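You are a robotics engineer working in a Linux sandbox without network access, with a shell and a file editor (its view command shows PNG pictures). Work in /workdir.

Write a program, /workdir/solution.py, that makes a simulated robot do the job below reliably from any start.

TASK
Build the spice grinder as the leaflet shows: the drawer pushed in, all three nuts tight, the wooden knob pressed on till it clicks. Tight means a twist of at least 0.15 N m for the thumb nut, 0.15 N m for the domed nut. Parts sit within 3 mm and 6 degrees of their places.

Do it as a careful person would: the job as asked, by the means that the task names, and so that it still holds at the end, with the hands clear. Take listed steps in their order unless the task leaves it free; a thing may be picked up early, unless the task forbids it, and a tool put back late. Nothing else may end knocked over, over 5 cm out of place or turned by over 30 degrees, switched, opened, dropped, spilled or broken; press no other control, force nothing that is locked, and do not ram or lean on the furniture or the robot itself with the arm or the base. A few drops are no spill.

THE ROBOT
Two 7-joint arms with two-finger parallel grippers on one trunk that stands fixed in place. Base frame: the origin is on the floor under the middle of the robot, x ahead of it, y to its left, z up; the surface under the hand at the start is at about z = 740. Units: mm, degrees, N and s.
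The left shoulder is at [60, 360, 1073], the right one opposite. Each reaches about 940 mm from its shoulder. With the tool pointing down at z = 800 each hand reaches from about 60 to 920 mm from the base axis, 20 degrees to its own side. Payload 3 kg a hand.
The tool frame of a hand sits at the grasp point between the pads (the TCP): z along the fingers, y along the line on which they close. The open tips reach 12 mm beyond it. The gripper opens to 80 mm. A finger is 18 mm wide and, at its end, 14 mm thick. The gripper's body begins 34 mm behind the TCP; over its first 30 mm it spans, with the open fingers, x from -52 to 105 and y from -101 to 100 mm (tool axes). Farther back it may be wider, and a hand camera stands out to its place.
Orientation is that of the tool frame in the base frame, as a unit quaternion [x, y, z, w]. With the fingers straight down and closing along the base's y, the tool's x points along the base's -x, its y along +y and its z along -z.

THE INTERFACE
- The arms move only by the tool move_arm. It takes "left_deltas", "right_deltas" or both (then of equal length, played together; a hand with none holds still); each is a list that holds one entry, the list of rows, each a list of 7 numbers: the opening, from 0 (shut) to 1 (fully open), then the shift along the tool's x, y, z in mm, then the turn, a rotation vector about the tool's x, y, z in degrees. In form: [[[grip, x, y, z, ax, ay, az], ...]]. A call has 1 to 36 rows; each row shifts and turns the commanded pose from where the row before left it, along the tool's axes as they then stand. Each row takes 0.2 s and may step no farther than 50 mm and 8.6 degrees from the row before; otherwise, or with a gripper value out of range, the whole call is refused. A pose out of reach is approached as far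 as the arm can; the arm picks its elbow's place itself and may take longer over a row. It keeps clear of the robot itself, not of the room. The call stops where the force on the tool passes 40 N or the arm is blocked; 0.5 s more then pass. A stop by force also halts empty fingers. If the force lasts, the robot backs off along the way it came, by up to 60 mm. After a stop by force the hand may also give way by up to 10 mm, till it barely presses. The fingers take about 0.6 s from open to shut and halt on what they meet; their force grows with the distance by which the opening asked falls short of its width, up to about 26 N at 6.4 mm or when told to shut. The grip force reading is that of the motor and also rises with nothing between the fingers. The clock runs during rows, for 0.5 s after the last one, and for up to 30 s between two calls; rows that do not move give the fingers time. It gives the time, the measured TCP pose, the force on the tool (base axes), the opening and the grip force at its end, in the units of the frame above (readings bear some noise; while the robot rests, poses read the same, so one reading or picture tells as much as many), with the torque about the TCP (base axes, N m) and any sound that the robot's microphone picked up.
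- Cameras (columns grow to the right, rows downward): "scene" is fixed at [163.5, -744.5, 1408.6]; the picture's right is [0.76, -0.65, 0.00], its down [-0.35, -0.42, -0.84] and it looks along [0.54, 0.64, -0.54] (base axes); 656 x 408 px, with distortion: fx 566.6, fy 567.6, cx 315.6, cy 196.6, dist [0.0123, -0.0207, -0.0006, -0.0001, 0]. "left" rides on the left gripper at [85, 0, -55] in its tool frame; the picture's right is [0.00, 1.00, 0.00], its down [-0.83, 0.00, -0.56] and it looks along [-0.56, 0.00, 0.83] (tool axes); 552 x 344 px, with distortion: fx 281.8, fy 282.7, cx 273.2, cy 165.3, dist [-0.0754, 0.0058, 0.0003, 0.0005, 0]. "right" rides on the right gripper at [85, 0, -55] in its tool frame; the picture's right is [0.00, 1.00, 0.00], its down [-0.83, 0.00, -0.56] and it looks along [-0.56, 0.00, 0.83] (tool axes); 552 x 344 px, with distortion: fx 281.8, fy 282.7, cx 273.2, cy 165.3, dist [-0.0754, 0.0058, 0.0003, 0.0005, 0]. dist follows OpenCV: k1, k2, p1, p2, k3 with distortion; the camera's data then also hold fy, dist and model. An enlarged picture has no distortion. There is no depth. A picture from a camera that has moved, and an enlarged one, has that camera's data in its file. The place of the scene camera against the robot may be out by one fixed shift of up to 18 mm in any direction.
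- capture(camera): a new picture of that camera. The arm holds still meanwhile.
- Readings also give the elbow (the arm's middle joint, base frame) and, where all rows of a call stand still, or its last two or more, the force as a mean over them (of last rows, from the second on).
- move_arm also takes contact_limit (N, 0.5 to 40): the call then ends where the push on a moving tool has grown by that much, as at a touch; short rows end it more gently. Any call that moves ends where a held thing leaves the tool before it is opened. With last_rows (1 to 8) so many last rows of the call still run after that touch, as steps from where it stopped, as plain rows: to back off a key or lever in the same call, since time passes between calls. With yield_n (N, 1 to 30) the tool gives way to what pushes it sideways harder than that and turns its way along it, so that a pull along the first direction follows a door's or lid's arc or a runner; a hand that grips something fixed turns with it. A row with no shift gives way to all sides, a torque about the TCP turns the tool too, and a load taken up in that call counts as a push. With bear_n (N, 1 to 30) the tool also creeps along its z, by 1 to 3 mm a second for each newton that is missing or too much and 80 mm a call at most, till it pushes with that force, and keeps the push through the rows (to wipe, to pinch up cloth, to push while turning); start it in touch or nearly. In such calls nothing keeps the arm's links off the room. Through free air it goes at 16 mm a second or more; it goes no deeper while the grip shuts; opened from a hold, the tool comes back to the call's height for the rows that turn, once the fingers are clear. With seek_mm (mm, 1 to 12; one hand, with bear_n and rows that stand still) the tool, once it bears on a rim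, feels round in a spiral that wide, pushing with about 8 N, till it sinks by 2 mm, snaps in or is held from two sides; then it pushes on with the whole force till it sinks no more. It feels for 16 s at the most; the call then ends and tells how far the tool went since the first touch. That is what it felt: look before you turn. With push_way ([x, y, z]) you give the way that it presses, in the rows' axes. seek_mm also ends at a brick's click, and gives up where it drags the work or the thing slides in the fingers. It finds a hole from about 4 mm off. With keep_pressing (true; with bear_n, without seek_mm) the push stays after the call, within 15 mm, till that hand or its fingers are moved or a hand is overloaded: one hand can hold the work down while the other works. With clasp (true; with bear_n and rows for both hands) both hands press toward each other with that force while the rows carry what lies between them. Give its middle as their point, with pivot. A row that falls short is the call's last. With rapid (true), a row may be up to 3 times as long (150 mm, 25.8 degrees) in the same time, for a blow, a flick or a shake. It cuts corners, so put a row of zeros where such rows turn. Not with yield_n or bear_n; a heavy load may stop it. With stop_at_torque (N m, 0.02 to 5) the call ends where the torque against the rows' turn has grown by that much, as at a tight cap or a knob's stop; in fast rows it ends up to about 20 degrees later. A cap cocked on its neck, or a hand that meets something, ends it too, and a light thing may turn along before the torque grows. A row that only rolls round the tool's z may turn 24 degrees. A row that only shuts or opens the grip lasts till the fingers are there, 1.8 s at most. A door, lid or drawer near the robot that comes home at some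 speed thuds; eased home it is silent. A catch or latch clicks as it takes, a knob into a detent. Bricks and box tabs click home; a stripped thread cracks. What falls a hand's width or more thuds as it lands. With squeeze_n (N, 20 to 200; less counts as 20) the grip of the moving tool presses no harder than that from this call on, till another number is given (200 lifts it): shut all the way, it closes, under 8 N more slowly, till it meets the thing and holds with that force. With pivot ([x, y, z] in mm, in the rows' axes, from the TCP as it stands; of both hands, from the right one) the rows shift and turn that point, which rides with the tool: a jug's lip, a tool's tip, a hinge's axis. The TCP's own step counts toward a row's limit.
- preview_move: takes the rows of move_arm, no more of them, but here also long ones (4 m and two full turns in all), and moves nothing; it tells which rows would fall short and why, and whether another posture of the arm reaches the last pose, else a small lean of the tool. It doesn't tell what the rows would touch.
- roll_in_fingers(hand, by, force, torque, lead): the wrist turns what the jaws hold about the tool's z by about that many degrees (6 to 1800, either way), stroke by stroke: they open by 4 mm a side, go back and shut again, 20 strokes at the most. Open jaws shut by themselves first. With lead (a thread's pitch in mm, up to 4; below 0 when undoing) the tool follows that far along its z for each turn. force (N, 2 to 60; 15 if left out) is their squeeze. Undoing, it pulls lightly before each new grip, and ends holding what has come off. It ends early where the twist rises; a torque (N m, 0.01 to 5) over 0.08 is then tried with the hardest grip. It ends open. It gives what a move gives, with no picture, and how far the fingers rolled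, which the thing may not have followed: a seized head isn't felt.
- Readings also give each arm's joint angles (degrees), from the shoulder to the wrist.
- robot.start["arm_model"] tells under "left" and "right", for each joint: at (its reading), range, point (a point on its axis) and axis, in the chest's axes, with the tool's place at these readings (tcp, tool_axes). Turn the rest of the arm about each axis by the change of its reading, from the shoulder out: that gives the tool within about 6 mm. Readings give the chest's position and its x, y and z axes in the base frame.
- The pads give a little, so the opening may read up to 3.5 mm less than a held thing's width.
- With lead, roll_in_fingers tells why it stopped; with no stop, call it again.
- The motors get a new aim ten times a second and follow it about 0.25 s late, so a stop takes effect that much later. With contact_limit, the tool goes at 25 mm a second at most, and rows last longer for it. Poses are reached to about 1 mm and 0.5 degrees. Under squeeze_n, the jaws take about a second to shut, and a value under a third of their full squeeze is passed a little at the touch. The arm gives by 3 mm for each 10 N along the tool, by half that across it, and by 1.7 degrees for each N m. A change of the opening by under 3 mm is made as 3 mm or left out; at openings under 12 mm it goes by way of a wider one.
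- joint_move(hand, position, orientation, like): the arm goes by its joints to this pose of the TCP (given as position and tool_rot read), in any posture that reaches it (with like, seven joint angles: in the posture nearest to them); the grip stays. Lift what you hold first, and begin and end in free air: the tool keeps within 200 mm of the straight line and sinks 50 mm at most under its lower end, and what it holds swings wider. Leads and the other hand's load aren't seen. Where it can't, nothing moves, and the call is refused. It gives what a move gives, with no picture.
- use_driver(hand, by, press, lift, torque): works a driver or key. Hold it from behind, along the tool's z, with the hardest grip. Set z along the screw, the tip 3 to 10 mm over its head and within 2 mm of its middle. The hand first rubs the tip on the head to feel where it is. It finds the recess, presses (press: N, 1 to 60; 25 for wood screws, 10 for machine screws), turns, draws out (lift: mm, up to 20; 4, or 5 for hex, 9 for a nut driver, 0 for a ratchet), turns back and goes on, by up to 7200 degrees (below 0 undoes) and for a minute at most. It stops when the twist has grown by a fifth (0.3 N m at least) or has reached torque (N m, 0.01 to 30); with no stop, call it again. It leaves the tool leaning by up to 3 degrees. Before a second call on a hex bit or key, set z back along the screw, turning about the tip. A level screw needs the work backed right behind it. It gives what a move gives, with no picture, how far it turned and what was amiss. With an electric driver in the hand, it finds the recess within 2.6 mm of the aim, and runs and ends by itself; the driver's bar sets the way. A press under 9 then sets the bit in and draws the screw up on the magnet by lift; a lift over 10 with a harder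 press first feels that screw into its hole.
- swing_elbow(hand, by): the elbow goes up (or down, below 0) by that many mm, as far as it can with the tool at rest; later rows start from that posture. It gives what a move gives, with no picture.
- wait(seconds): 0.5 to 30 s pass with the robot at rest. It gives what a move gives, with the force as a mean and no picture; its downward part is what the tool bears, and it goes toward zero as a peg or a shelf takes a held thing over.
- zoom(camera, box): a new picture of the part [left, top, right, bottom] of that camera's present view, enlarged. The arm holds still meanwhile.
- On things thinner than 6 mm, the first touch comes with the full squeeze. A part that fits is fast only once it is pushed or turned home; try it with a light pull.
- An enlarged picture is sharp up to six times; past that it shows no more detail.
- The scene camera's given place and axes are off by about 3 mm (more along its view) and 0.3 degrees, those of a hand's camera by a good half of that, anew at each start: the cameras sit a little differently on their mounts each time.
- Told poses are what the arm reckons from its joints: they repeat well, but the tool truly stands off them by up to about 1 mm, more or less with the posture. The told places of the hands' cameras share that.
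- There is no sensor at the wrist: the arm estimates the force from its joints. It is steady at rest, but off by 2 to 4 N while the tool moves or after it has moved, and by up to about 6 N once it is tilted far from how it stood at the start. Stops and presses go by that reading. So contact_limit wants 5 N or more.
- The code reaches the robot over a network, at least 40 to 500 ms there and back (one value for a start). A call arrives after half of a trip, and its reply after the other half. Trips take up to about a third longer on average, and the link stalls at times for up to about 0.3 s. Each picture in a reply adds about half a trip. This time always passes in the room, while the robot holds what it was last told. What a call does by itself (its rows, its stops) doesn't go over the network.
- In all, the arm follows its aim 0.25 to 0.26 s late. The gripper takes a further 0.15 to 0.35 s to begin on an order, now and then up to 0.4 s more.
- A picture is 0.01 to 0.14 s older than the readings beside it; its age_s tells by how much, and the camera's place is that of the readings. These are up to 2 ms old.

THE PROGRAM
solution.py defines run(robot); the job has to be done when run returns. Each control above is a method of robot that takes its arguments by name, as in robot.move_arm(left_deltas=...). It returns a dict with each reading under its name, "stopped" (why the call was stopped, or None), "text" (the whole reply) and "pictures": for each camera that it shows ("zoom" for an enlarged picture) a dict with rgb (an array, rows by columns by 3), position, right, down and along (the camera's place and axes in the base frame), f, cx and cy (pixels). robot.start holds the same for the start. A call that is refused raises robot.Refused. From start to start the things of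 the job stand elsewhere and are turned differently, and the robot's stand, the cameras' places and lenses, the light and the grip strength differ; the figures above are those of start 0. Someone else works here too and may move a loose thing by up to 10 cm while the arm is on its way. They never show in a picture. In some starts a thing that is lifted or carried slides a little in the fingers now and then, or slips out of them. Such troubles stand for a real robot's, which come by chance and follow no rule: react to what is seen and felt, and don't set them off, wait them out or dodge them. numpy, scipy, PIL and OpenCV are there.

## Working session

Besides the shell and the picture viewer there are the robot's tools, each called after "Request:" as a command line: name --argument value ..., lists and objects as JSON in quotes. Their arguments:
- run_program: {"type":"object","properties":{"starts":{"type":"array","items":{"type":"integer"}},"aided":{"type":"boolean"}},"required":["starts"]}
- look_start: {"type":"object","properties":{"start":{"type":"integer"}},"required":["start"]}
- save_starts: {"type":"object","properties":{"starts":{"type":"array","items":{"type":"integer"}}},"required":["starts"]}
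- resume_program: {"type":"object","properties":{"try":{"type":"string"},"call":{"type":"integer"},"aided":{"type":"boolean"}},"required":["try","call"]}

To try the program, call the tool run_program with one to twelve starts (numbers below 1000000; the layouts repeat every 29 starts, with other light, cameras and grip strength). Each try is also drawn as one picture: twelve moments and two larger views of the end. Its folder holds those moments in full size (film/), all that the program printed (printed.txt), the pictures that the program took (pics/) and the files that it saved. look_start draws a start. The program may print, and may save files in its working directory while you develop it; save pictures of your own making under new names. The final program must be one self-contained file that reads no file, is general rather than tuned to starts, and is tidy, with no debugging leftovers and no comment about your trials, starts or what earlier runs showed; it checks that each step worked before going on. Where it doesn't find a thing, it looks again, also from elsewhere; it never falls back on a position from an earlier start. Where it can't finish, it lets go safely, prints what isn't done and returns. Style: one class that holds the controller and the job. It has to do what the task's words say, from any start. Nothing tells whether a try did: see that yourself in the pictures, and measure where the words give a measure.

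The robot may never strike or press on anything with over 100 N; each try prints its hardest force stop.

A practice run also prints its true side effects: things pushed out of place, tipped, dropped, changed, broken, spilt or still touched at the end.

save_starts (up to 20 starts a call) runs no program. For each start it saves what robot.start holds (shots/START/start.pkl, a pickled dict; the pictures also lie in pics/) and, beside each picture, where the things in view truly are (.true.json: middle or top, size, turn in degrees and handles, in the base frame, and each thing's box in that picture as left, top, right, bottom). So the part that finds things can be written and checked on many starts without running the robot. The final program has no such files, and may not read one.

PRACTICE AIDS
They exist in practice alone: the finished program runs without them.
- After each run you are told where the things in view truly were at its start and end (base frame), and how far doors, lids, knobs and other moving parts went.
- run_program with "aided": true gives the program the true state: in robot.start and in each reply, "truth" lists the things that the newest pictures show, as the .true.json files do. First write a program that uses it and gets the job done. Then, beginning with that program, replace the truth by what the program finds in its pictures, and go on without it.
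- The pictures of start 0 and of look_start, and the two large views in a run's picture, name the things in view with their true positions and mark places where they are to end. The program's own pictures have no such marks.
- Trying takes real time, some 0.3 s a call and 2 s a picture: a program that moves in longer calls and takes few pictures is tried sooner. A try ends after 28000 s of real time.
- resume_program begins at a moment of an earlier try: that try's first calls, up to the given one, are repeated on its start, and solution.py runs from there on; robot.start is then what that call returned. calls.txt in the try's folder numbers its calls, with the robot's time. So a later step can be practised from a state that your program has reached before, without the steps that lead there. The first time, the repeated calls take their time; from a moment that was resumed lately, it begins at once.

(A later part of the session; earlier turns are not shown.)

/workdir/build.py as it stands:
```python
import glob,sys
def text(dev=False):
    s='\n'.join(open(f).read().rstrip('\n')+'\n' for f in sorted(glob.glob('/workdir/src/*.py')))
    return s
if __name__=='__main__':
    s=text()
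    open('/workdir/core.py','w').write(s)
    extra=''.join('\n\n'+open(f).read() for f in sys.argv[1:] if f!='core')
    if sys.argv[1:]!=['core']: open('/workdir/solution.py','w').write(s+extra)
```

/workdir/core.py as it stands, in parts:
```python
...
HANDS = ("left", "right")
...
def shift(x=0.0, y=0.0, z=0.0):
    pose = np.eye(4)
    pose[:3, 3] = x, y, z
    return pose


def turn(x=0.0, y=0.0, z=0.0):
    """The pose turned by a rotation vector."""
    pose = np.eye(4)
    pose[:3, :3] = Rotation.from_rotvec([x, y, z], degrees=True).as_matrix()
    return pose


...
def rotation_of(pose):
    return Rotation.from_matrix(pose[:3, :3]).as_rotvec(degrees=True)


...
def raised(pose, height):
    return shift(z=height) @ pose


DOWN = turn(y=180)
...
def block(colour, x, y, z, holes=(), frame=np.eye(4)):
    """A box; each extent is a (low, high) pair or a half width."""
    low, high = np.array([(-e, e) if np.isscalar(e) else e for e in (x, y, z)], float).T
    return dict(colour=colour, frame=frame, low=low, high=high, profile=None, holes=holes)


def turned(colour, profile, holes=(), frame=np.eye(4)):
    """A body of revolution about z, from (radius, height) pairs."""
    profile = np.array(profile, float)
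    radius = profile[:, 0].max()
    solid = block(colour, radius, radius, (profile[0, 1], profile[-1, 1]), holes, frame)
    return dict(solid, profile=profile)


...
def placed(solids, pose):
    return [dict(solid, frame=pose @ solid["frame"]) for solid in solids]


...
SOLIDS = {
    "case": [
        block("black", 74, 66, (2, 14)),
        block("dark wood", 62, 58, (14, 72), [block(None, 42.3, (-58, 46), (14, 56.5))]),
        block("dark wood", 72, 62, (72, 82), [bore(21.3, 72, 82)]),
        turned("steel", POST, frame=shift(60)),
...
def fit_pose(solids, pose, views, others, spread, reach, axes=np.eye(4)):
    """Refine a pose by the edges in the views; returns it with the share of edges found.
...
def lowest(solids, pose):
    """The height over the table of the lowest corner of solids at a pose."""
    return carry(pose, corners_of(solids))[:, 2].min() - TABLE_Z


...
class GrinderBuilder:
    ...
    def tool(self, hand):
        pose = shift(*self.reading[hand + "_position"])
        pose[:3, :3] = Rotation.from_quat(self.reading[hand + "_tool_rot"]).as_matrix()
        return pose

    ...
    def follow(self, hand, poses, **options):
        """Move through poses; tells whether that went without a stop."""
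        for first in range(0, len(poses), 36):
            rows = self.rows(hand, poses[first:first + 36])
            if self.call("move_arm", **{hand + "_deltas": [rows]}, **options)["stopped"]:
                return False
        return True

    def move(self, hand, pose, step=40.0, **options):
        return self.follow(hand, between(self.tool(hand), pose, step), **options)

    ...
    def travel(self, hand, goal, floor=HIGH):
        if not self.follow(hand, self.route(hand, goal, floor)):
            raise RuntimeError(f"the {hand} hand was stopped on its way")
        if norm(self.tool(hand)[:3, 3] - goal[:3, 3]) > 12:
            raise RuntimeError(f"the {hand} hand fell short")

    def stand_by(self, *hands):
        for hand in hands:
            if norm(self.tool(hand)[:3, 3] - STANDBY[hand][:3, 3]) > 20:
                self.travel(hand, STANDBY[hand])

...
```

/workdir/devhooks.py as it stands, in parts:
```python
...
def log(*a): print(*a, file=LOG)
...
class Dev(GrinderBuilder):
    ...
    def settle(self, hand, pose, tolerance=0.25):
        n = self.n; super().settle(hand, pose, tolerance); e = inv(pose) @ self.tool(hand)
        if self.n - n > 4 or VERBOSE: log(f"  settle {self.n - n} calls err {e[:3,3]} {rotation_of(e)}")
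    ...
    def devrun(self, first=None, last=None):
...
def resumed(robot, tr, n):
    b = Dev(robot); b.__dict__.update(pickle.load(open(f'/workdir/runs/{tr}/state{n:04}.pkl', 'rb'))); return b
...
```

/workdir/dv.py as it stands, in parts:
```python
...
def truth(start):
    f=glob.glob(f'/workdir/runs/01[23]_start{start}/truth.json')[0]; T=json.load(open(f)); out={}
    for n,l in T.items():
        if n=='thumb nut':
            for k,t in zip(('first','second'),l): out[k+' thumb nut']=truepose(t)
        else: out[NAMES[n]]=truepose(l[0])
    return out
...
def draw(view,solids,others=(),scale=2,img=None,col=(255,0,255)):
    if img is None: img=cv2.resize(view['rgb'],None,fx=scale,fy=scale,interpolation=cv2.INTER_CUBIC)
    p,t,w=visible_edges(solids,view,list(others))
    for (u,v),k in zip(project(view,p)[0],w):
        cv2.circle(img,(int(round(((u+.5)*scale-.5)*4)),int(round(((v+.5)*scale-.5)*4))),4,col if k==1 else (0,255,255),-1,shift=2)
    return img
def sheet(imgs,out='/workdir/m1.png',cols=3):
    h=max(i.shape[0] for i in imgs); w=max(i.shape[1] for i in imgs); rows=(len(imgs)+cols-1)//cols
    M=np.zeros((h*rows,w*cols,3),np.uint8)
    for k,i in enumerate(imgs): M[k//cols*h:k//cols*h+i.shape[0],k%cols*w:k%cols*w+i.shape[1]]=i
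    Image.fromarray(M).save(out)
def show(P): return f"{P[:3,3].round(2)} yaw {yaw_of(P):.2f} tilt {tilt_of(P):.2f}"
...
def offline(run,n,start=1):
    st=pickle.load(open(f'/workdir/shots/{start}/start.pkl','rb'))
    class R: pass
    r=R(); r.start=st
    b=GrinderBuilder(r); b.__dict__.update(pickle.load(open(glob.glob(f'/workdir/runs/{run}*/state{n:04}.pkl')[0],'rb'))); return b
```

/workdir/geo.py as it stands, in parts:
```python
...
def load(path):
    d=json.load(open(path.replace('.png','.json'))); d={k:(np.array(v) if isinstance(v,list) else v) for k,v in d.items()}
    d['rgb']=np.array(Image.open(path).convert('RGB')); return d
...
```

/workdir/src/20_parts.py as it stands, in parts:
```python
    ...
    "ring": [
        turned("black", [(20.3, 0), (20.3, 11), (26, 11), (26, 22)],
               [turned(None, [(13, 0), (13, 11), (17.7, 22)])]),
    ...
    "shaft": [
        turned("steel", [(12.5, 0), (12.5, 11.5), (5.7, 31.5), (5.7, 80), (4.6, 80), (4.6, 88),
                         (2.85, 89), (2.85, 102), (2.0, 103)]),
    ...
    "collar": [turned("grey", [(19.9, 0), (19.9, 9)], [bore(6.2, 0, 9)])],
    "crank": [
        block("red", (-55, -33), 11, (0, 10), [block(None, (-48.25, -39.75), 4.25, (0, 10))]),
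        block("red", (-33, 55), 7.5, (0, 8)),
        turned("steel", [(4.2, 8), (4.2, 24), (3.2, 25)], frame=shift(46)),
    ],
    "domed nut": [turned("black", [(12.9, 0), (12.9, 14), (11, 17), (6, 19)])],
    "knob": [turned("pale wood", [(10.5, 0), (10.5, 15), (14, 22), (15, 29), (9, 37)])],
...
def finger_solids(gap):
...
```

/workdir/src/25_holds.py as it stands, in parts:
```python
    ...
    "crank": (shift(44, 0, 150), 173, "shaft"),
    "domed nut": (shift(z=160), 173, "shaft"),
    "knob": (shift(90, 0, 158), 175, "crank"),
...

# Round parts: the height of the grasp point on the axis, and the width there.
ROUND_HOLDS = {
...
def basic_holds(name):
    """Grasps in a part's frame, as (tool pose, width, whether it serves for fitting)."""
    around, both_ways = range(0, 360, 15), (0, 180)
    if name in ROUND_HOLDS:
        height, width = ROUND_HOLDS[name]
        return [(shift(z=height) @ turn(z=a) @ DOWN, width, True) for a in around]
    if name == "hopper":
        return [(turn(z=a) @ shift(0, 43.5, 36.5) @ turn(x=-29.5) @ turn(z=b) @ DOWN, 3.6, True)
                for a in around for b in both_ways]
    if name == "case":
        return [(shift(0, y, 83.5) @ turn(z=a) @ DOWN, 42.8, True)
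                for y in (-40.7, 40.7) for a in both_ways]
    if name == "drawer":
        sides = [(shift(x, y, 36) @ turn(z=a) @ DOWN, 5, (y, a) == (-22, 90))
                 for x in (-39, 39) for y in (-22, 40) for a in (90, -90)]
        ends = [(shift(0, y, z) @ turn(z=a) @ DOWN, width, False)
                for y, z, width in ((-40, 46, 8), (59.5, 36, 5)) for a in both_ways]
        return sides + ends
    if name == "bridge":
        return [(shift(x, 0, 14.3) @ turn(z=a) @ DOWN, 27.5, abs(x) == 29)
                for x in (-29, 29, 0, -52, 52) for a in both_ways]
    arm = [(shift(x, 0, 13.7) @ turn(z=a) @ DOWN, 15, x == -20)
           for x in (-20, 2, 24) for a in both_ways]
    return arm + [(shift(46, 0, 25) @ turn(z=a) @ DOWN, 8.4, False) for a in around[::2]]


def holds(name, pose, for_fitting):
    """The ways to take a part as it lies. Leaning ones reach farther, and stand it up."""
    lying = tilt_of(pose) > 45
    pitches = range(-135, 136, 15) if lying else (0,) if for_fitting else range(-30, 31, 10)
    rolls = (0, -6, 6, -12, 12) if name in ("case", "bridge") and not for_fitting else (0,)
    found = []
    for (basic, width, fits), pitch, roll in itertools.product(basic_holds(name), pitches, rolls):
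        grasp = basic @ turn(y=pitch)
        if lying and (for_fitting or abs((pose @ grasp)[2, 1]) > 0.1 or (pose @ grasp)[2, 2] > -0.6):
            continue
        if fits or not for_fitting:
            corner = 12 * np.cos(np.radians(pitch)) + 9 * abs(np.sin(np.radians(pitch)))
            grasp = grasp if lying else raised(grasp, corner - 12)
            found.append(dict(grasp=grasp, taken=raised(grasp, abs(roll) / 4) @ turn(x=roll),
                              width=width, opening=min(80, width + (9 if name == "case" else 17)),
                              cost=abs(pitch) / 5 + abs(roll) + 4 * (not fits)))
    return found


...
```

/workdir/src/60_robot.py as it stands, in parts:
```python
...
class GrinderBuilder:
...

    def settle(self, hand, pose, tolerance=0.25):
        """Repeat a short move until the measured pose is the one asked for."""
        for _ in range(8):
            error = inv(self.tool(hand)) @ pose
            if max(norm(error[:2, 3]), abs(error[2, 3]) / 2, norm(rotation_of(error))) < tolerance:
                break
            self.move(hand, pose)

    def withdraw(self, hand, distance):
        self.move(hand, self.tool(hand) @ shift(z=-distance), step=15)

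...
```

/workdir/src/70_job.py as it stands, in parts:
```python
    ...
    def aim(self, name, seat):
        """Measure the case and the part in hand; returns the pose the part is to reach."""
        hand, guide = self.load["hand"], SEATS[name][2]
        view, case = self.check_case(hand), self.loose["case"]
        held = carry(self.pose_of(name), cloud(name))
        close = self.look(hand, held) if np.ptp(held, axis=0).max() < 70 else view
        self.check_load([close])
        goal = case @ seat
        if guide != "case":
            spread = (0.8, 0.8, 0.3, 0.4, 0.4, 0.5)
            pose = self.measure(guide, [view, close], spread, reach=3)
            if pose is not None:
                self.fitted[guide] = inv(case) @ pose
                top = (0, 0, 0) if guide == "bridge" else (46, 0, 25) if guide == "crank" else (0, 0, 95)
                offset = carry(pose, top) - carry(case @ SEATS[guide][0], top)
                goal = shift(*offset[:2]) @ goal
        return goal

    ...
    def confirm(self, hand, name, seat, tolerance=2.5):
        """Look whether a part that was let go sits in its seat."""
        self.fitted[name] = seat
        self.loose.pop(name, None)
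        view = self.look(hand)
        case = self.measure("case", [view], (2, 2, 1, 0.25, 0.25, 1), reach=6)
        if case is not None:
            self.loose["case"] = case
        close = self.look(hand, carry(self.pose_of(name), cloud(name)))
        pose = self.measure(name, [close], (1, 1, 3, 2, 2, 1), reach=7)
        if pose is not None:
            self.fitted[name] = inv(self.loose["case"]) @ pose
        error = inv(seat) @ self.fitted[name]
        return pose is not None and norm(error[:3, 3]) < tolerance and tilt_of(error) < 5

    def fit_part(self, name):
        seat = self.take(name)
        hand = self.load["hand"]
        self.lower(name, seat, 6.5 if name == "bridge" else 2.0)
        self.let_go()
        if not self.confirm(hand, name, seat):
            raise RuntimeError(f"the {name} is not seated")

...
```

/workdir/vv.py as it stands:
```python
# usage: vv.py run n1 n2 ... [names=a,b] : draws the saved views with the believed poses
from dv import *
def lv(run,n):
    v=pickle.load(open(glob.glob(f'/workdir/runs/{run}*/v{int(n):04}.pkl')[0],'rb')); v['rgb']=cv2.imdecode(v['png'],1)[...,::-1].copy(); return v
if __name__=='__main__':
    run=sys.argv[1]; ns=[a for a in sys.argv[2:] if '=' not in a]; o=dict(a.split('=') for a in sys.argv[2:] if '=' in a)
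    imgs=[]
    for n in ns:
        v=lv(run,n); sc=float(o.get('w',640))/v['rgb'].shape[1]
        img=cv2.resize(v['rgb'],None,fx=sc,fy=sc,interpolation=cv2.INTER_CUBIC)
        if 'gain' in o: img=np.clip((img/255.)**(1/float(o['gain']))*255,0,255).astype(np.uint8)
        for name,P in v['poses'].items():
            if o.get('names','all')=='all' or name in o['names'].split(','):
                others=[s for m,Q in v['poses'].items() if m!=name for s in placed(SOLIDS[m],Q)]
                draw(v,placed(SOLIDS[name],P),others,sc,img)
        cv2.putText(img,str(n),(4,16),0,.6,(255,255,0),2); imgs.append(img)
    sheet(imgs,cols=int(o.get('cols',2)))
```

```bash
cd /workdir && cat > vf.py <<'E'
# usage: vf.py run n:name[:spread] ... : fits a part in saved views (from the believed pose) and draws it
from dv import *
from vv import lv
run=sys.argv[1]; imgs=[]; o=dict(a.split('=') for a in sys.argv[2:] if '=' in a)
for a in [a for a in sys.argv[2:] if '=' not in a]:
    n,name,*sp=a.split(':'); v=lv(run,n); P=v['poses'][name]
    others=[s for m,Q in v['poses'].items() if m!=name for s in placed(SOLIDS[m],Q)]
    sp=[float(x) for x in sp[0].split(',')] if sp else (2,2,.5,.3,.3,1)
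    Q,q=fit_pose(SOLIDS[name],P,[v],others,sp,5)
    print(n,name,show(Q),round(q,2),(Q-P)[:3,3],[t['centre'] for t in v['truth'].get('thumb nut' if 'thumb' in name else name,[])])
    sc=float(o.get('w',640))/v['rgb'].shape[1]
    img=cv2.resize(v['rgb'],None,fx=sc,fy=sc,interpolation=cv2.INTER_CUBIC)
    img=np.clip((img/255.)**(1/float(o.get('gain',1.4)))*255,0,255).astype(np.uint8)
    draw(v,placed(SOLIDS[name],Q),others,sc,img); cv2.putText(img,str(n),(4,16),0,.6,(255,255,0),2); imgs.append(img)
sheet(imgs,cols=int(o.get('cols',2)))
E
python vf.py 022 87:ring 108:ring 121:ring 125:shaft 136:shaft 150:shaft
```

```text
87 ring [473.93   0.26 740.51] yaw -0.00 tilt 0.07 0.56 [ 0.12 -0.03 -0.62] [[474.0, 0.0, 751.0]]
108 ring [698.08  40.47 828.41] yaw -0.57 tilt 0.27 0.61 [-0.29  0.05  0.19] [[696.0, 41.0, 841.0]]
121 ring [697.96  40.59 808.44] yaw -0.65 tilt 0.25 0.74 [-0.83  0.24 -1.16] [[698.0, 41.0, 821.0]]
125 shaft [757.34 291.93 740.52] yaw -0.01 tilt 0.13 0.49 [-0.64  0.36  0.1 ] [[759.0, 292.0, 791.0]]
136 shaft [698.22  40.28 839.56] yaw -0.68 tilt 0.68 0.61 [-0.28 -0.04  0.13] [[699.0, 41.0, 891.0]]
150 shaft [701.2   39.65 808.75] yaw -0.57 tilt 0.20 0.5 [ 2.5  -0.55  0.17] [[700.0, 40.0, 861.0]]
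```

View /workdir/m1.png

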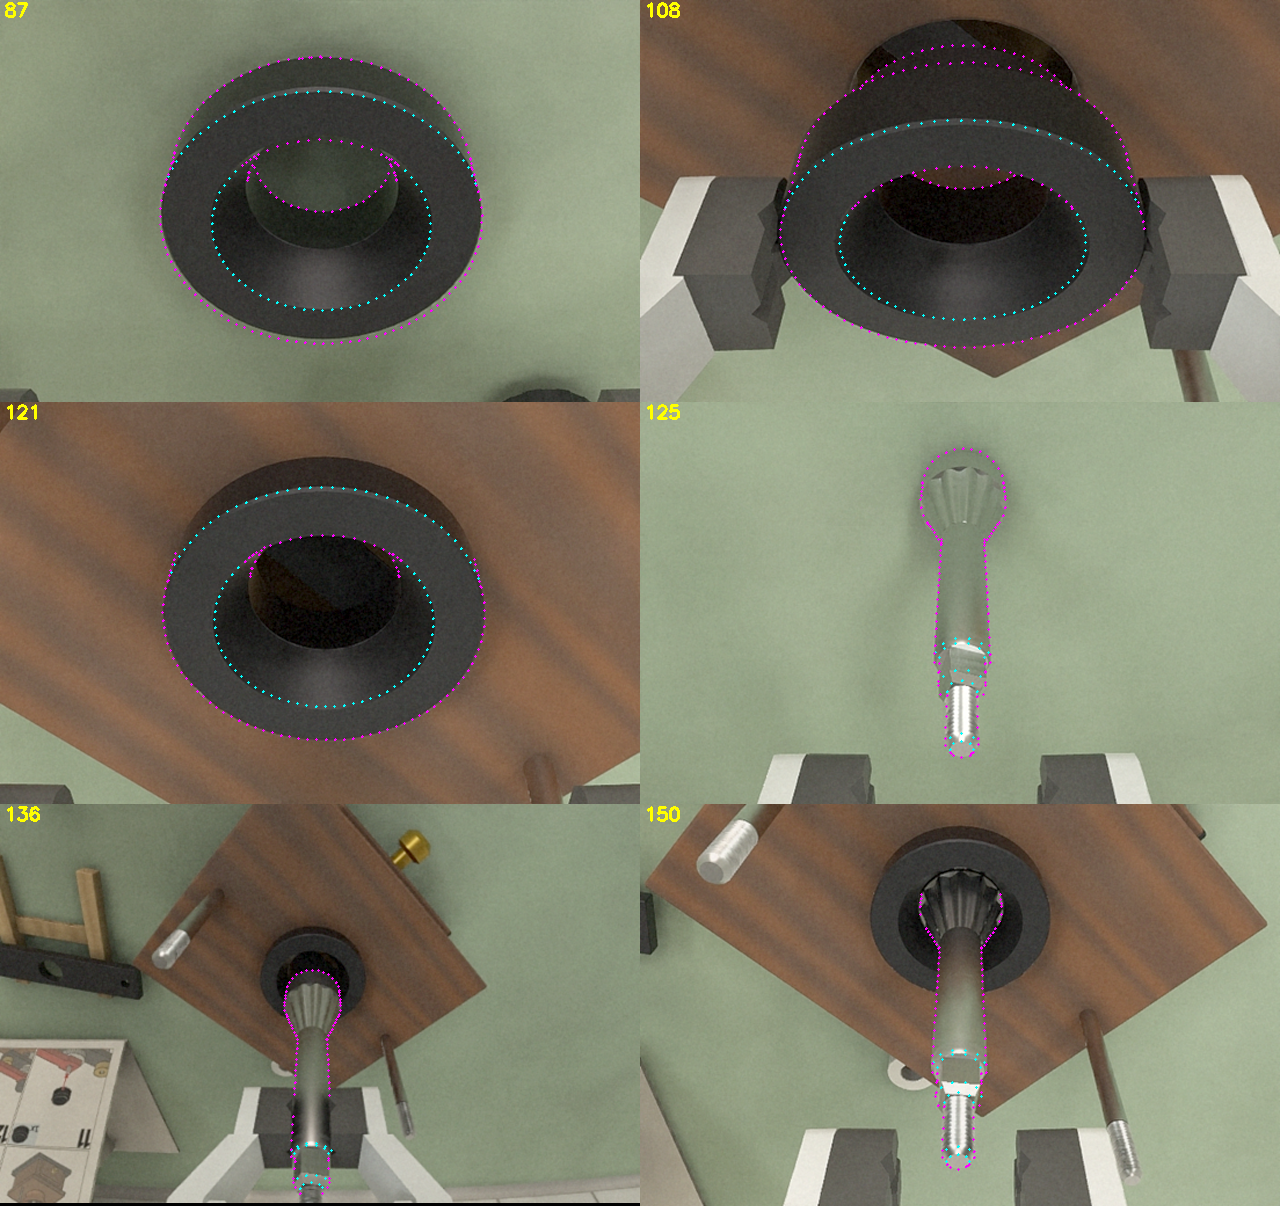

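```bash
cd /workdir && cat > e2.py <<'E'
VERBOSE=False
def run(robot):
    b=Dev(robot); rng=np.random.default_rng(0); res={}
    def err(G): e=inv(G)@b.tool(h); return np.r_[e[:3,3],rotation_of(e)]
    for k in range(10):
        h=HANDS[k%2]
        if k<2: b.stand_by(*set(HANDS)-{h})
        else: b.stand_by(*set(HANDS)-{h})
        G0=shift(rng.uniform(520,720),rng.uniform(-60,100),990)@turn(z=rng.uniform(-70,70))@DOWN
        b.travel(h,raised(G0,20))
        for mode in 'ABCD':
            G=shift(*rng.normal(0,2,2))@G0@turn(*rng.normal(0,.5,3))
            b.move(h,raised(G0,10),step=10); b.move(h,G,step=10); E=[err(G)]
            for it in range(4):
                if mode=='A': b.move(h,G)
                if mode=='B': b.follow(h,[raised(G,3),raised(G,3),raised(G,1.5),G])
                if mode=='C': b.follow(h,[G@shift(0,2,-3)@turn(z=1),G@shift(0,2,-3)@turn(z=1),G@shift(0,0,-2),G@shift(0,0,-1),G])
                if mode=='D': b.follow(h,[G@shift(0,1.5,-4)@turn(z=1),G@shift(0,1.5,-4)@turn(z=1),G@shift(0,-1,-4)@turn(z=-.6),G@shift(0,-1,-3)@turn(z=-.6),G@shift(0,0,-2),G])
                E.append(err(G))
            s=b.tool(h); b.move(h,raised(s,-10),step=3,contact_limit=8); E.append(err(raised(s,-10)))
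            res.setdefault(mode,[]).append(E)
    for m,E in res.items(): log(m); log(np.sqrt((np.array(E)**2).mean(0)))
E
python build.py devhooks.py e2.py
```

```text
(no output)
```

Request:
run_program --starts '[1]' --aided true

```text
start 1: the program ran to its end; ended at 417 s after 300 calls; force stops 0; side effects: none; picture: runs/023_start1/film.png
truly, at the start (base frame, mm): spice grinder case middle [707.0, 21.0, 813.0], turned -96.0 degrees; grinder drawer middle [674.0, 173.0, 762.0], turned -89.0 degrees; grinding ring middle [474.0, 0.0, 751.0], turned 90.0 degrees; cone shaft middle [759.0, 292.0, 791.0], turned -108.0 degrees; copper hopper middle [505.0, 264.0, 761.0], turned 15.0 degrees; iron bridge middle [729.0, -166.0, 754.0], turned -102.0 degrees; white bushing middle [835.0, 12.0, 747.0], turned -68.0 degrees; notched collar middle [745.0, -362.0, 744.0], turned 55.0 degrees; red crank middle [596.0, -285.0, 752.0], turned 74.0 degrees; thumb nut middle [529.0, -314.0, 747.0], turned 17.0 degrees; thumb nut middle [579.0, -118.0, 747.0], turned 94.0 degrees; domed nut middle [546.0, 50.0, 749.0], turned 24.0 degrees; wooden knob middle [504.0, -146.0, 754.0], turned -142.0 degrees; grinder parts rest middle [702.0, -160.0, 745.0], turned -102.0 degrees; leaflet middle [909.0, -348.0, 873.0], turned -90.0 degrees
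truly, at the end (base frame, mm): spice grinder case middle [707.0, 21.0, 813.0], turned -96.0 degrees; grinder drawer middle [674.0, 173.0, 762.0], turned -89.0 degrees; grinding ring middle [474.0, 0.0, 751.0], turned 90.0 degrees; cone shaft middle [759.0, 292.0, 791.0], turned -108.0 degrees; copper hopper middle [505.0, 264.0, 761.0], turned 15.0 degrees; iron bridge middle [729.0, -166.0, 754.0], turned -102.0 degrees; white bushing middle [835.0, 12.0, 747.0], turned -68.0 degrees; notched collar middle [745.0, -362.0, 744.0], turned 55.0 degrees; red crank middle [596.0, -285.0, 752.0], turned 74.0 degrees; thumb nut middle [529.0, -314.0, 747.0], turned 17.0 degrees; thumb nut middle [579.0, -118.0, 747.0], turned 94.0 degrees; domed nut middle [546.0, 50.0, 749.0], turned 24.0 degrees; wooden knob middle [504.0, -146.0, 754.0], turned -142.0 degrees; grinder parts rest middle [702.0, -160.0, 745.0], turned -102.0 degrees
```

```bash
cd /workdir && grep -v '#' runs/023_start1/log.txt
```

```text
A
[[0.3  0.32 0.51 0.2  0.2  0.13]
 [0.32 0.35 0.28 0.15 0.14 0.22]
 [0.39 0.32 0.39 0.14 0.18 0.25]
 [0.39 0.44 0.39 0.23 0.15 0.22]
 [0.41 0.51 0.49 0.18 0.2  0.15]
 [0.32 0.45 0.41 0.09 0.07 0.08]]
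B
[[0.36 0.43 0.66 0.15 0.15 0.16]
 [0.4  0.23 0.33 0.19 0.19 0.2 ]
 [0.52 0.31 0.41 0.16 0.2  0.19]
 [0.49 0.37 0.35 0.15 0.15 0.13]
 [0.3  0.36 0.41 0.15 0.22 0.18]
 [0.22 0.38 0.49 0.   0.   0.  ]]
C
[[0.45 0.32 0.47 0.17 0.26 0.14]
 [0.36 0.33 0.35 0.25 0.2  0.21]
 [0.17 0.39 0.38 0.22 0.19 0.13]
 [0.18 0.28 0.37 0.2  0.21 0.17]
 [0.32 0.41 0.37 0.22 0.19 0.18]
 [0.34 0.3  0.35 0.05 0.07 0.05]]
D
[[0.36 0.38 0.48 0.25 0.15 0.18]
 [0.34 0.31 0.35 0.26 0.19 0.29]
 [0.31 0.36 0.4  0.18 0.18 0.23]
 [0.3  0.41 0.32 0.21 0.24 0.2 ]
 [0.25 0.4  0.42 0.25 0.2  0.18]
 [0.36 0.43 0.45 0.03 0.07 0.  ]]
```

```bash
cd /workdir
python - <<'E'
p='src/60_robot.py'; s=open(p).read()
old=s[s.index('    def settle'):s.index('    def withdraw')]
new='''    def settle(self, hand, pose):
        """Repeat a short move until the measured pose is the one asked for."""
        for _ in range(4):
            error = inv(self.tool(hand)) @ pose
            if max(norm(error[:2, 3]), abs(error[2, 3]) / 2, norm(rotation_of(error))) < 0.55:
                break
            self.move(hand, pose)

'''
s=s.replace(old,new); open(p,'w').write(s)
import re
p='src/70_job.py'; s=open(p).read()
s=re.sub(r'(self\.settle\(.*), 0\.\d\)',r'\1)',s)
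s=s.replace('(1, 1, 3, 2, 2, 1), reach=7','(0.6, 0.6, 3, 1, 1, 1), reach=7')
s=s.replace('6.5 if name == "bridge" else 2.0','6.5 if name == "bridge" else 3.5')
s=s.replace('spread = (0.8, 0.8, 0.3, 0.4, 0.4, 0.5)','spread = (0.4, 0.4, 1, 0.3, 0.3, 0.5)')
open(p,'w').write(s)
p='devhooks.py'; s=open(p).read()
s=s.replace("def settle(self, hand, pose, tolerance=0.25):","def settle(self, hand, pose):").replace("super().settle(hand, pose, tolerance)","super().settle(hand, pose)")
open(p,'w').write(s)
p='src/20_parts.py'; s=open(p).read()
s=s.replace('(5.7, 31.5), (5.7, 80), (4.6, 80), (4.6, 88)','(5.95, 31.5), (5.95, 80), (4.8, 80), (4.8, 88)').replace('(26, 11), (26, 22)','(26, 11), (26, 21.4), (25.4, 22)')
open(p,'w').write(s)
E
cat > e1.py <<'E'
VERBOSE=False
def run(robot):
    resumed(robot,'022_start1',121).devrun(first='shaft')
E
python build.py devhooks.py e1.py
```

```text
(no output)
```

Request:
resume_program --try "022_start1" --call 121 --aided true

```text
start 1: the program ran to its end; ended at 438 s after 100 calls; force stops 0; side effects: none; picture: runs/024_start1/film.png
truly, at the start (base frame, mm): spice grinder case middle [707.0, 21.0, 813.0], turned -96.0 degrees; grinder drawer middle [674.0, 173.0, 762.0], turned -89.0 degrees; grinding ring middle [474.0, 0.0, 751.0], turned 90.0 degrees; cone shaft middle [759.0, 292.0, 791.0], turned -108.0 degrees; copper hopper middle [505.0, 264.0, 761.0], turned 15.0 degrees; iron bridge middle [729.0, -166.0, 754.0], turned -102.0 degrees; white bushing middle [835.0, 12.0, 747.0], turned -68.0 degrees; notched collar middle [745.0, -362.0, 744.0], turned 55.0 degrees; red crank middle [596.0, -285.0, 752.0], turned 74.0 degrees; thumb nut middle [529.0, -314.0, 747.0], turned 17.0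 degrees; thumb nut middle [579.0, -118.0, 747.0], turned 94.0 degrees; domed nut middle [546.0, 50.0, 749.0], turned 24.0 degrees; wooden knob middle [504.0, -146.0, 754.0], turned -142.0 degrees; grinder parts rest middle [702.0, -160.0, 745.0], turned -102.0 degrees; leaflet middle [909.0, -348.0, 873.0], turned -90.0 degrees
truly, at the end (base frame, mm): spice grinder case middle [699.0, 40.0, 813.0], turned -135.0 degrees; grinder drawer middle [684.0, 56.0, 776.0], turned -135.0 degrees; grinding ring middle [699.0, 41.0, 821.0], turned 89.0 degrees; cone shaft middle [699.0, 40.0, 861.0], turned -107.0 degrees; copper hopper middle [699.0, 42.0, 843.0], turned 14.0 degrees; iron bridge middle [699.0, 41.0, 868.0], turned -135.0 degrees; white bushing middle [835.0, 12.0, 747.0], turned -68.0 degrees; notched collar middle [745.0, -362.0, 744.0], turned 55.0 degrees; red crank middle [596.0, -285.0, 752.0], turned 74.0 degrees; thumb nut middle [656.0, -2.0, 880.0], turned -78.0 degrees; thumb nut middle [568.0, -178.0, 747.0], turned 96.0 degrees; domed nut middle [546.0, 50.0, 749.0], turned 24.0 degrees; wooden knob middle [504.0, -146.0, 754.0], turned -142.0 degrees; grinder parts rest middle [702.0, -160.0, 745.0], turned -102.0 degrees; leaflet middle [909.0, -348.0, 873.0], turned -90.0 degrees
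FAILED second thumb nut
```

```bash
cd /workdir && cat runs/024_start1/log.txt | cut -c1-210
```

```text
== shaft (call 121, 187 s, real 18)
 pick shaft left at [758. 292. 815.] heading -0 lean [ 0. -0.  0.]
  see #125 shaft: OK q0.38 c0.46 [757.92 291.65 739.85] y-0.02 t0.13 moved(tool) [0.06 0.07 0.56] [0.09 0.15 0.01] true-err [-1.13 -0.25  0.35] yaw -108.0 tilt 0
   #128 195s l {'contact_limit': 10} p[758.5, 291.1, 814.8] F[1.1, 0.9, -0.7] gap 27.5  
  gap 10.9
  see #133 case: OK q0.77 c0.55 [698.78  39.94 738.7 ] y-135.64 t0.20 moved(tool) [-0.07 -0.18  0.4 ] [-0.    0.02 -0.01] true-err [-0.11 -0.82 -0.8 ] yaw -136.0 tilt 0
  see #133 shaft: OK q0.66 c0.50 [698.57  40.18 896.64] y-0.68 t0.67 moved(tool) [-1.12 -0.21  0.36] [ 0.26  0.55 -0.  ] true-err [ 1.17 -0.8   0.13] yaw -108.0 tilt 0
  see #136 case: OK q0.80 c0.58 [698.59  39.98 738.87] y-135.61 t0.22 moved(tool) [ 0.19  0.03 -0.17] [ 0.02  0.01 -0.03] true-err [-0.28 -0.77 -0.63] yaw -136.0 tilt 0
  see #136 shaft: OK q0.67 c0.43 [699.    40.64 840.24] y-0.69 t0.18 moved(tool) [ 0.47  0.01 -0.59] [-0.01  0.13  0.  ] true-err [-0.11 -0.25 -0.26] yaw -108.0 tilt 1
   #138 207s l {'contact_limit': 6} p[698.0, 39.7, 884.9] F[0.3, 0.5, -1.0] gap 10.9 stopped in row 10 (left hand): the force on the tool changed by as much as was asked; the  
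  see #141 case: OK q0.79 c0.63 [698.53  40.   738.81] y-135.72 t0.24 moved(tool) [0.07 0.02 0.06] [0.01 0.03 0.11] true-err [-0.3  -0.74 -0.69] yaw -136.0 tilt 0
  see #142 shaft: OK q0.59 c0.32 [699.55  39.98 809.86] y-0.72 t0.33 moved(tool) [-0.88 -0.26 -1.04] [-0.14 -0.45 -0.  ] true-err [0.27 0.05 0.36] yaw -108.0 tilt 0
  confirm shaft True [ 0.87 -0.26  1.05] y-0.00 t0.47
== hopper (call 142, 209 s, real 34)
 pick hopper left at [504. 308. 777.] heading -0 lean [30. -0.  0.]
  see #146 hopper: OK q0.59 c0.63 [504.63 263.24 739.57] y0.01 t0.11 moved(tool) [-0.16 -0.31  0.92] [ 0.   -0.02 -0.  ] true-err [-0.38 -0.73 -0.43] yaw 15.0 tilt 0
   #150 220s l {'contact_limit': 10} p[503.8, 306.2, 775.9] F[0.6, -1.6, 1.9] gap 19.8  
  gap 3.8
  see #156 case: OK q0.65 c0.64 [698.92  38.73 738.8 ] y-135.74 t0.45 moved(tool) [-0.42 -1.09  0.64] [ 0.24 -0.07  0.06] true-err [-0.02 -1.7  -0.71] yaw -136.0 tilt 0
  see #156 hopper: OK q0.51 c0.78 [697.58  39.33 922.59] y-1.21 t0.57 moved(tool) [-0.4   0.16  1.22] [-0.5   0.54 -0.  ] true-err [ 0.75 -1.8  -1.42] yaw 14.0 tilt 1
  see #159 case: OK q0.73 c0.65 [698.79  39.37 738.77] y-135.74 t0.52 moved(tool) [ 0.13  0.57 -0.3 ] [ 0.07 -0.06  0.03] true-err [-0.22 -0.96 -0.73] yaw -136.0 tilt 0
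  see #159 hopper: OK q0.59 c0.81 [698.47  39.88 839.64] y-0.78 t0.48 moved(tool) [ 0.36  0.1  -0.05] [-0.05  0.26 -0.  ] true-err [ 0.6  -2.01 -1.36] yaw 14.0 tilt 0
   #161 233s l {'contact_limit': 6} p[698.6, 84.9, 857.9] F[-0.6, -1.0, 1.5] gap 3.8 stopped in row 5 (left hand): the force on the tool changed by as much as was asked; the c 
  see #164 case: OK q0.70 c0.62 [699.33  38.6  738.57] y-135.77 t0.71 moved(tool) [-0.54 -0.55  0.57] [ 0.18 -0.06  0.07] true-err [ 0.21 -1.5  -0.94] yaw -136.0 tilt 0
  see #165 hopper: OK q0.49 c0.83 [698.62  39.23 819.84] y-0.77 t1.30 moved(tool) [0.58 0.04 0.81] [ 0.3   0.8  -0.47] true-err [-0.07 -2.4  -2.16] yaw 14.0 tilt 0
  confirm hopper True [-0.57 -0.37 -0.72] y-0.00 t0.97
== bridge (call 165, 236 s, real 53)
 pick bridge right at [ 724. -194.  765.] heading 78 lean [-0.  0. -0.]
  see #170 bridge: OK q0.74 c0.49 [ 729.85 -164.92  750.03] y77.71 t0.34 moved(tool) [-0.72  0.18  0.32] [ 0.01 -0.39 -0.1 ] true-err [0.85 1.05 0.03] yaw -102.0 tilt 0
   #173 248s r {'contact_limit': 10} p[723.9, -193.6, 764.6] F[0.2, 0.8, 1.1] gap 44.8  
  gap 27.5
  see #177 case: OK q0.67 c0.68 [701.    40.8  738.87] y-135.62 t0.42 moved(tool) [-2.73  0.38 -0.34] [-0.22 -0.19 -0.15] true-err [ 1.91  0.34 -0.63] yaw -136.0 tilt 0
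  see #177 bridge: OK q0.81 c0.66 [698.47  40.84 922.04] y44.84 t0.66 moved(tool) [-0.77 -0.01  0.49] [-0.02 -0.71 -0.06] true-err [1.43 0.87 0.04] yaw -135.0 tilt 1
  see #181 case: OK q0.68 c0.72 [700.67  41.49 739.64] y-135.44 t0.24 moved(tool) [-0.23  0.72 -0.78] [-0.14 -0.12 -0.18] true-err [1.59 0.79 0.14] yaw -136.0 tilt 0
  see #181 bridge: OK q0.84 c0.70 [701.02  41.56 894.37] y44.46 t0.92 moved(tool) [ 0.08 -0.01  0.18] [0.03 0.36 0.01] true-err [1.03 0.62 0.36] yaw -136.0 tilt 2
   #183 261s r {'contact_limit': 6} p[679.7, 21.6, 879.1] F[-1.1, -1.5, 2.5] gap 27.5  
  see #186 case: OK q0.66 c0.72 [700.7   41.58 739.49] y-135.60 t0.12 moved(tool) [-0.09  0.04  0.15] [-0.12 -0.2   0.15] true-err [ 1.54  0.59 -0.01] yaw -136.0 tilt 0
  see #187 bridge: OK q0.70 c0.44 [700.28  42.08 863.77] y44.62 t0.63 moved(tool) [-0.22  0.45 -0.28] [-0.28 -0.52 -0.22] true-err [ 1.26  1.04 -0.23] yaw -135.0 tilt 0
  confirm bridge True [0.22 0.45 0.28] y0.22 t0.59
== first thumb nut (call 187, 264 s, real 72)
 pick first thumb nut right at [ 529. -313.  755.] heading -0 lean [-0. -0.  0.]
  see #191 first thumb nut: OK q0.60 c0.70 [ 529.63 -313.59  739.76] y0.00 t0.12 moved(tool) [-0.12 -0.12 -0.08] [-0.02 -0.05 -0.  ] true-err [ 0.61  0.41 -0.24] yaw 17.0 tilt 0
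   #196 275s r {'contact_limit': 10} p[529.7, -314.3, 754.3] F[0.5, 0.8, 0.7] gap 39.7  
  gap 21.8
  see #203 case: OK q0.73 c0.67 [700.54  41.04 739.42] y-135.69 t0.16 moved(tool) [ 0.49 -0.29  0.07] [-0.03 -0.06  0.1 ] true-err [ 1.36 -0.04 -0.08] yaw -136.0 tilt 0
  see #204 first thumb nut: OK q0.56 c0.67 [657.7   -0.45 925.67] y43.95 t0.54 moved(tool) [-0.32  0.1  -0.17] [-0.39  0.02 -0.  ] true-err [ 0.67  0.49 -0.33] yaw 69.0 tilt 1
  see #207 case: OK q0.75 c0.66 [700.61  41.34 739.39] y-135.49 t0.31 moved(tool) [-0.26  0.17  0.02] [ 0.   -0.16 -0.2 ] true-err [ 1.28  0.12 -0.11] yaw -136.0 tilt 0
  see #208 first thumb nut: OK q0.60 c0.65 [657.07  -1.02 893.98] y44.56 t0.31 moved(tool) [ 0.    0.08 -0.02] [-0.27 -0.12  0.  ] true-err [ 1.09  0.94 -0.02] yaw 69.0 tilt 1
   #210 288s r {'contact_limit': 6} p[657.3, -1.2, 892.9] F[-0.5, -0.3, 0.9] gap 21.8 stopped in row 7 (right hand): the force on the tool changed by as much as was asked; the  
   #211 352s r {'by': 1800, 'force': 15, 'torque': 0.3, 'lead': 1.0} p[656.8, -1.3, 890.9] F[0.8, 0.5, -0.8] gap 34.9  fingers rolled: 1040.0 | strokes: 7
   #212 413s r {'by': 904.0000000000002, 'force': 15, 'torque': 0.3, 'lead': 1.0} p[656.7, -2.2, 889.4] F[0.8, 0.3, -0.2] gap 34.9  fingers rolled: 890.0 | strokes: 6
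   #213 426s r {'by': 14.000000000000227, 'force': 15, 'torque': 0.3, 'lead': 1.0} p[657.0, -2.2, 889.2] F[1.0, 0.3, -0.8] gap 35.2  fingers rolled: 14.0 | strokes: 1
  see #215 case: OK q0.73 c0.50 [699.63  39.76 739.99] y-135.35 t0.34 moved(tool) [-0.25 -1.85 -0.58] [ 0.05 -0.14 -0.13] true-err [ 0.21 -0.29  0.49] yaw -135.0 tilt 0
  see #216 first thumb nut: OK q0.60 c0.59 [657.07  -1.98 872.84] y44.65 t0.55 moved(tool) [-0.35  0.95 -1.14] [-0.28  0.05 -0.  ] true-err [ 1.01 -0.01 -0.16] yaw -78.0 tilt 0
  confirm first thumb nut True [ 1.   -0.25  1.13] y-0.00 t0.29
== second thumb nut (call 216, 427 s, real 175)
 pick second thumb nut left at [ 579. -118.  755.] heading 0 lean [-0. -0. -0.]
  see #221 second thumb nut: FAIL q0.04 c0.00 [ 578.07 -119.25  740.15] y0.00 t0.01 moved(tool) [ 1.14 -0.97  0.07] [-0.  0.  0.] true-err [10.07 56.75  0.15] yaw 96.0 tilt 0
        ~~~~~~~~~~~~~~^^^^^^^^^^^^^^^^^^^^^^^
  File "solution.py", line 1374, in start_nut
    seat = self.take(name)
  File "solution.py", line 1201, in take
    self.pick(name, *choice[:2])
    ~~~~~~~~~^^^^^^^^^^^^^^^^^^^
  File "solution.py", line 1478, in pick
    log(f" pick {name} {hand} at {P[:3,3].round(0)} heading {h:.0f} lean {lean.round(0)}"); super().pick(name, hand, way); log(f"  gap {self.gap(hand)}")
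                                                                                            ~~~~~~~~~~~~^^^^^^^^^^^^^^^^^
  File "solution.py", line 1102, in pick
    self.relocate(name, self.look(hand, carry(self.loose[name], cloud(name))))
    ~~~~~~~~~~~~~^^^^^^^^^^^^^^^^^^^^^^^^^^^^^^^^^^^^^^^^^^^^^^^^^^^^^^^^^^^^^
  File "solution.py", line 1054, in relocate
    raise RuntimeError(f"the {name} is not where it was")
RuntimeError: the second thumb nut is not where it was
```

```bash
cd /workdir && python - <<'E'
from vv import *
for f in sorted(glob.glob('runs/024_start1/v*.pkl')):
    v=pickle.load(open(f,'rb')); print(f[-8:-4],[t['centre'] for t in v['truth'].get('thumb nut',[])],end='; ')
E
cat runs/024_start1/calls.txt | tail -8; python - <<'E'
from PIL import Image
import glob
print(sorted(glob.glob('/workdir/runs/0*/pics/*zoom*'))[:3]); print(glob.glob('/workdir/*.png'))
E
```

```text
0123 [[529.0, -314.0, 747.0], [579.0, -118.0, 747.0]]; 0125 [[529.0, -314.0, 747.0], [579.0, -118.0, 747.0]]; 0133 [[529.0, -314.0, 747.0], [579.0, -118.0, 747.0]]; 0136 [[529.0, -314.0, 747.0], [579.0, -118.0, 747.0]]; 0141 [[529.0, -314.0, 747.0], [579.0, -118.0, 747.0]]; 0142 [[529.0, -314.0, 747.0], [579.0, -118.0, 747.0]]; 0144 [[529.0, -314.0, 747.0], [579.0, -118.0, 747.0]]; 0146 [[529.0, -314.0, 747.0], [579.0, -118.0, 747.0]]; 0156 [[529.0, -314.0, 747.0], [579.0, -118.0, 747.0]]; 0159 [[529.0, -314.0, 747.0], [579.0, -118.0, 747.0]]; 0164 [[529.0, -314.0, 747.0], [579.0, -118.0, 747.0]]; 0165 [[529.0, -314.0, 747.0], [579.0, -118.0, 747.0]]; 0168 [[529.0, -314.0, 747.0], [579.0, -118.0, 747.0]]; 0170 [[529.0, -314.0, 747.0], [579.0, -118.0, 747.0]]; 0177 [[529.0, -314.0, 747.0]]; 0181 [[529.0, -314.0, 747.0]]; 0186 [[529.0, -314.0, 747.0]]; 0187 [[529.0, -314.0, 747.0]];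 0189 [[529.0, -314.0, 747.0], [579.0, -118.0, 747.0]]; 0191 [[529.0, -314.0, 747.0], [579.0, -118.0, 747.0]]; 0203 [[657.0, -1.0, 933.0]]; 0204 [[657.0, -1.0, 933.0]]; 0207 [[656.0, -2.0, 901.0]]; 0208 [[656.0, -2.0, 901.0]]; 0215 [[656.0, -2.0, 880.0], [579.0, -118.0, 747.0]]; 0216 [[656.0, -2.0, 880.0], [579.0, -118.0, 747.0]]; 0219 [[656.0, -2.0, 880.0], [579.0, -118.0, 747.0]]; 0221 [[656.0, -2.0, 880.0], [568.0, -176.0, 747.0]]; 214 426.8 s move_arm
215 426.9 s capture
216 427.1 s zoom
217 431.1 s move_arm
218 435.7 s move_arm
219 435.8 s capture
220 437.4 s move_arm
221 437.5 s zoom
['/workdir/runs/002_start0/pics/001_zoom.json', '/workdir/runs/002_start0/pics/001_zoom.png', '/workdir/runs/002_start0/pics/002_zoom.json']
['/workdir/m2.png', '/workdir/m1.png']
```

```bash
cd /workdir && python - <<'E'
p='src/20_parts.py'; s=open(p).read()
old=s[s.index('    "crank": ['):s.index('    "domed nut"')]
new='''    "crank": [
        block("red", 11, 11, (0, 10), [block(None, 4.25, 4.25, (0, 10))]),
        block("red", (11, 99), 7.5, (0, 8)),
        turned("steel", [(4.2, 8), (4.2, 24), (3.2, 25)], frame=shift(90)),
    ],
'''
s=s.replace(old,new); open(p,'w').write(s)

p='src/25_holds.py'; s=open(p).read()
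old=s[:s.index('# Round parts')]
new='''# In the case's frame: where each part belongs, and the height at which its underside
# first meets what it goes on.
SEATS = {
    "drawer": (shift(0, -22.3, 14.5), None),
    "ring": (shift(z=70.5), 82),
    "shaft": (shift(z=70), 93),
    "hopper": (shift(z=82), 93),
    "bridge": (shift(z=124), 147),
    "first thumb nut": (shift(60, 0, 132), 147),
    "second thumb nut": (shift(-60, 0, 132), 147),
    "bushing": (shift(z=126), 173),
    "collar": (shift(z=141), 173),
    "crank": (shift(z=150), 173),
    "domed nut": (shift(z=160), 173),
    "knob": (shift(90, 0, 158), 175),
}
# The parts that go on another part than the case, and the point on it to aim for.
GUIDES = {
    "bushing": ("shaft", (0, 0, 90)), "collar": ("shaft", (0, 0, 90)),
    "crank": ("shaft", (0, 0, 90)), "domed nut": ("shaft", (0, 0, 100)),
    "knob": ("crank", (90, 0, 25)),
}

'''
s=s.replace(old,new)
old=s[s.index('    arm = [(shift(x, 0, 13.7)'):s.index('def holds')]
new='''    arm = [(shift(x, 0, 13.7) @ turn(z=a) @ DOWN, 15 if x else 22, x == 0)
           for x in (0, 24, 46, 68) for a in both_ways]
    return arm + [(shift(90, 0, 25) @ turn(z=a) @ DOWN, 8.4, False) for a in around[::2]]


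'''
s=s.replace(old,new)
old=s[s.index('        if fits or not for_fitting:'):s.index('            found.append(dict(grasp')]
new='''        if fits or not for_fitting:
            sunk = 1.8 + 0.15 * abs(roll) - lowest(finger_solids(width), pose @ grasp)
            grasp = inv(pose) @ raised(pose @ grasp, max(0, sunk))
'''
s=s.replace(old,new)
s=s.replace('taken=raised(grasp, abs(roll) / 4) @ turn(x=roll)','taken=raised(grasp, abs(roll) / 4) @ turn(x=roll)')
open(p,'w').write(s)
E
sed -n '/^def holds/,/^def resting/p' src/25_holds.py
```

```text
def holds(name, pose, for_fitting):
    """The ways to take a part as it lies. Leaning ones reach farther, and stand it up."""
    lying = tilt_of(pose) > 45
    pitches = range(-135, 136, 15) if lying else (0,) if for_fitting else range(-30, 31, 10)
    rolls = (0, -6, 6, -12, 12) if name in ("case", "bridge") and not for_fitting else (0,)
    found = []
    for (basic, width, fits), pitch, roll in itertools.product(basic_holds(name), pitches, rolls):
        grasp = basic @ turn(y=pitch)
        if lying and (for_fitting or abs((pose @ grasp)[2, 1]) > 0.1 or (pose @ grasp)[2, 2] > -0.6):
            continue
        if fits or not for_fitting:
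            sunk = 1.8 + 0.15 * abs(roll) - lowest(finger_solids(width), pose @ grasp)
            grasp = inv(pose) @ raised(pose @ grasp, max(0, sunk))
            found.append(dict(grasp=grasp, taken=raised(grasp, abs(roll) / 4) @ turn(x=roll),
                              width=width, opening=min(80, width + (9 if name == "case" else 17)),
                              cost=abs(pitch) / 5 + abs(roll) + 4 * (not fits)))
    return found


def resting(name, tilt=0):
```

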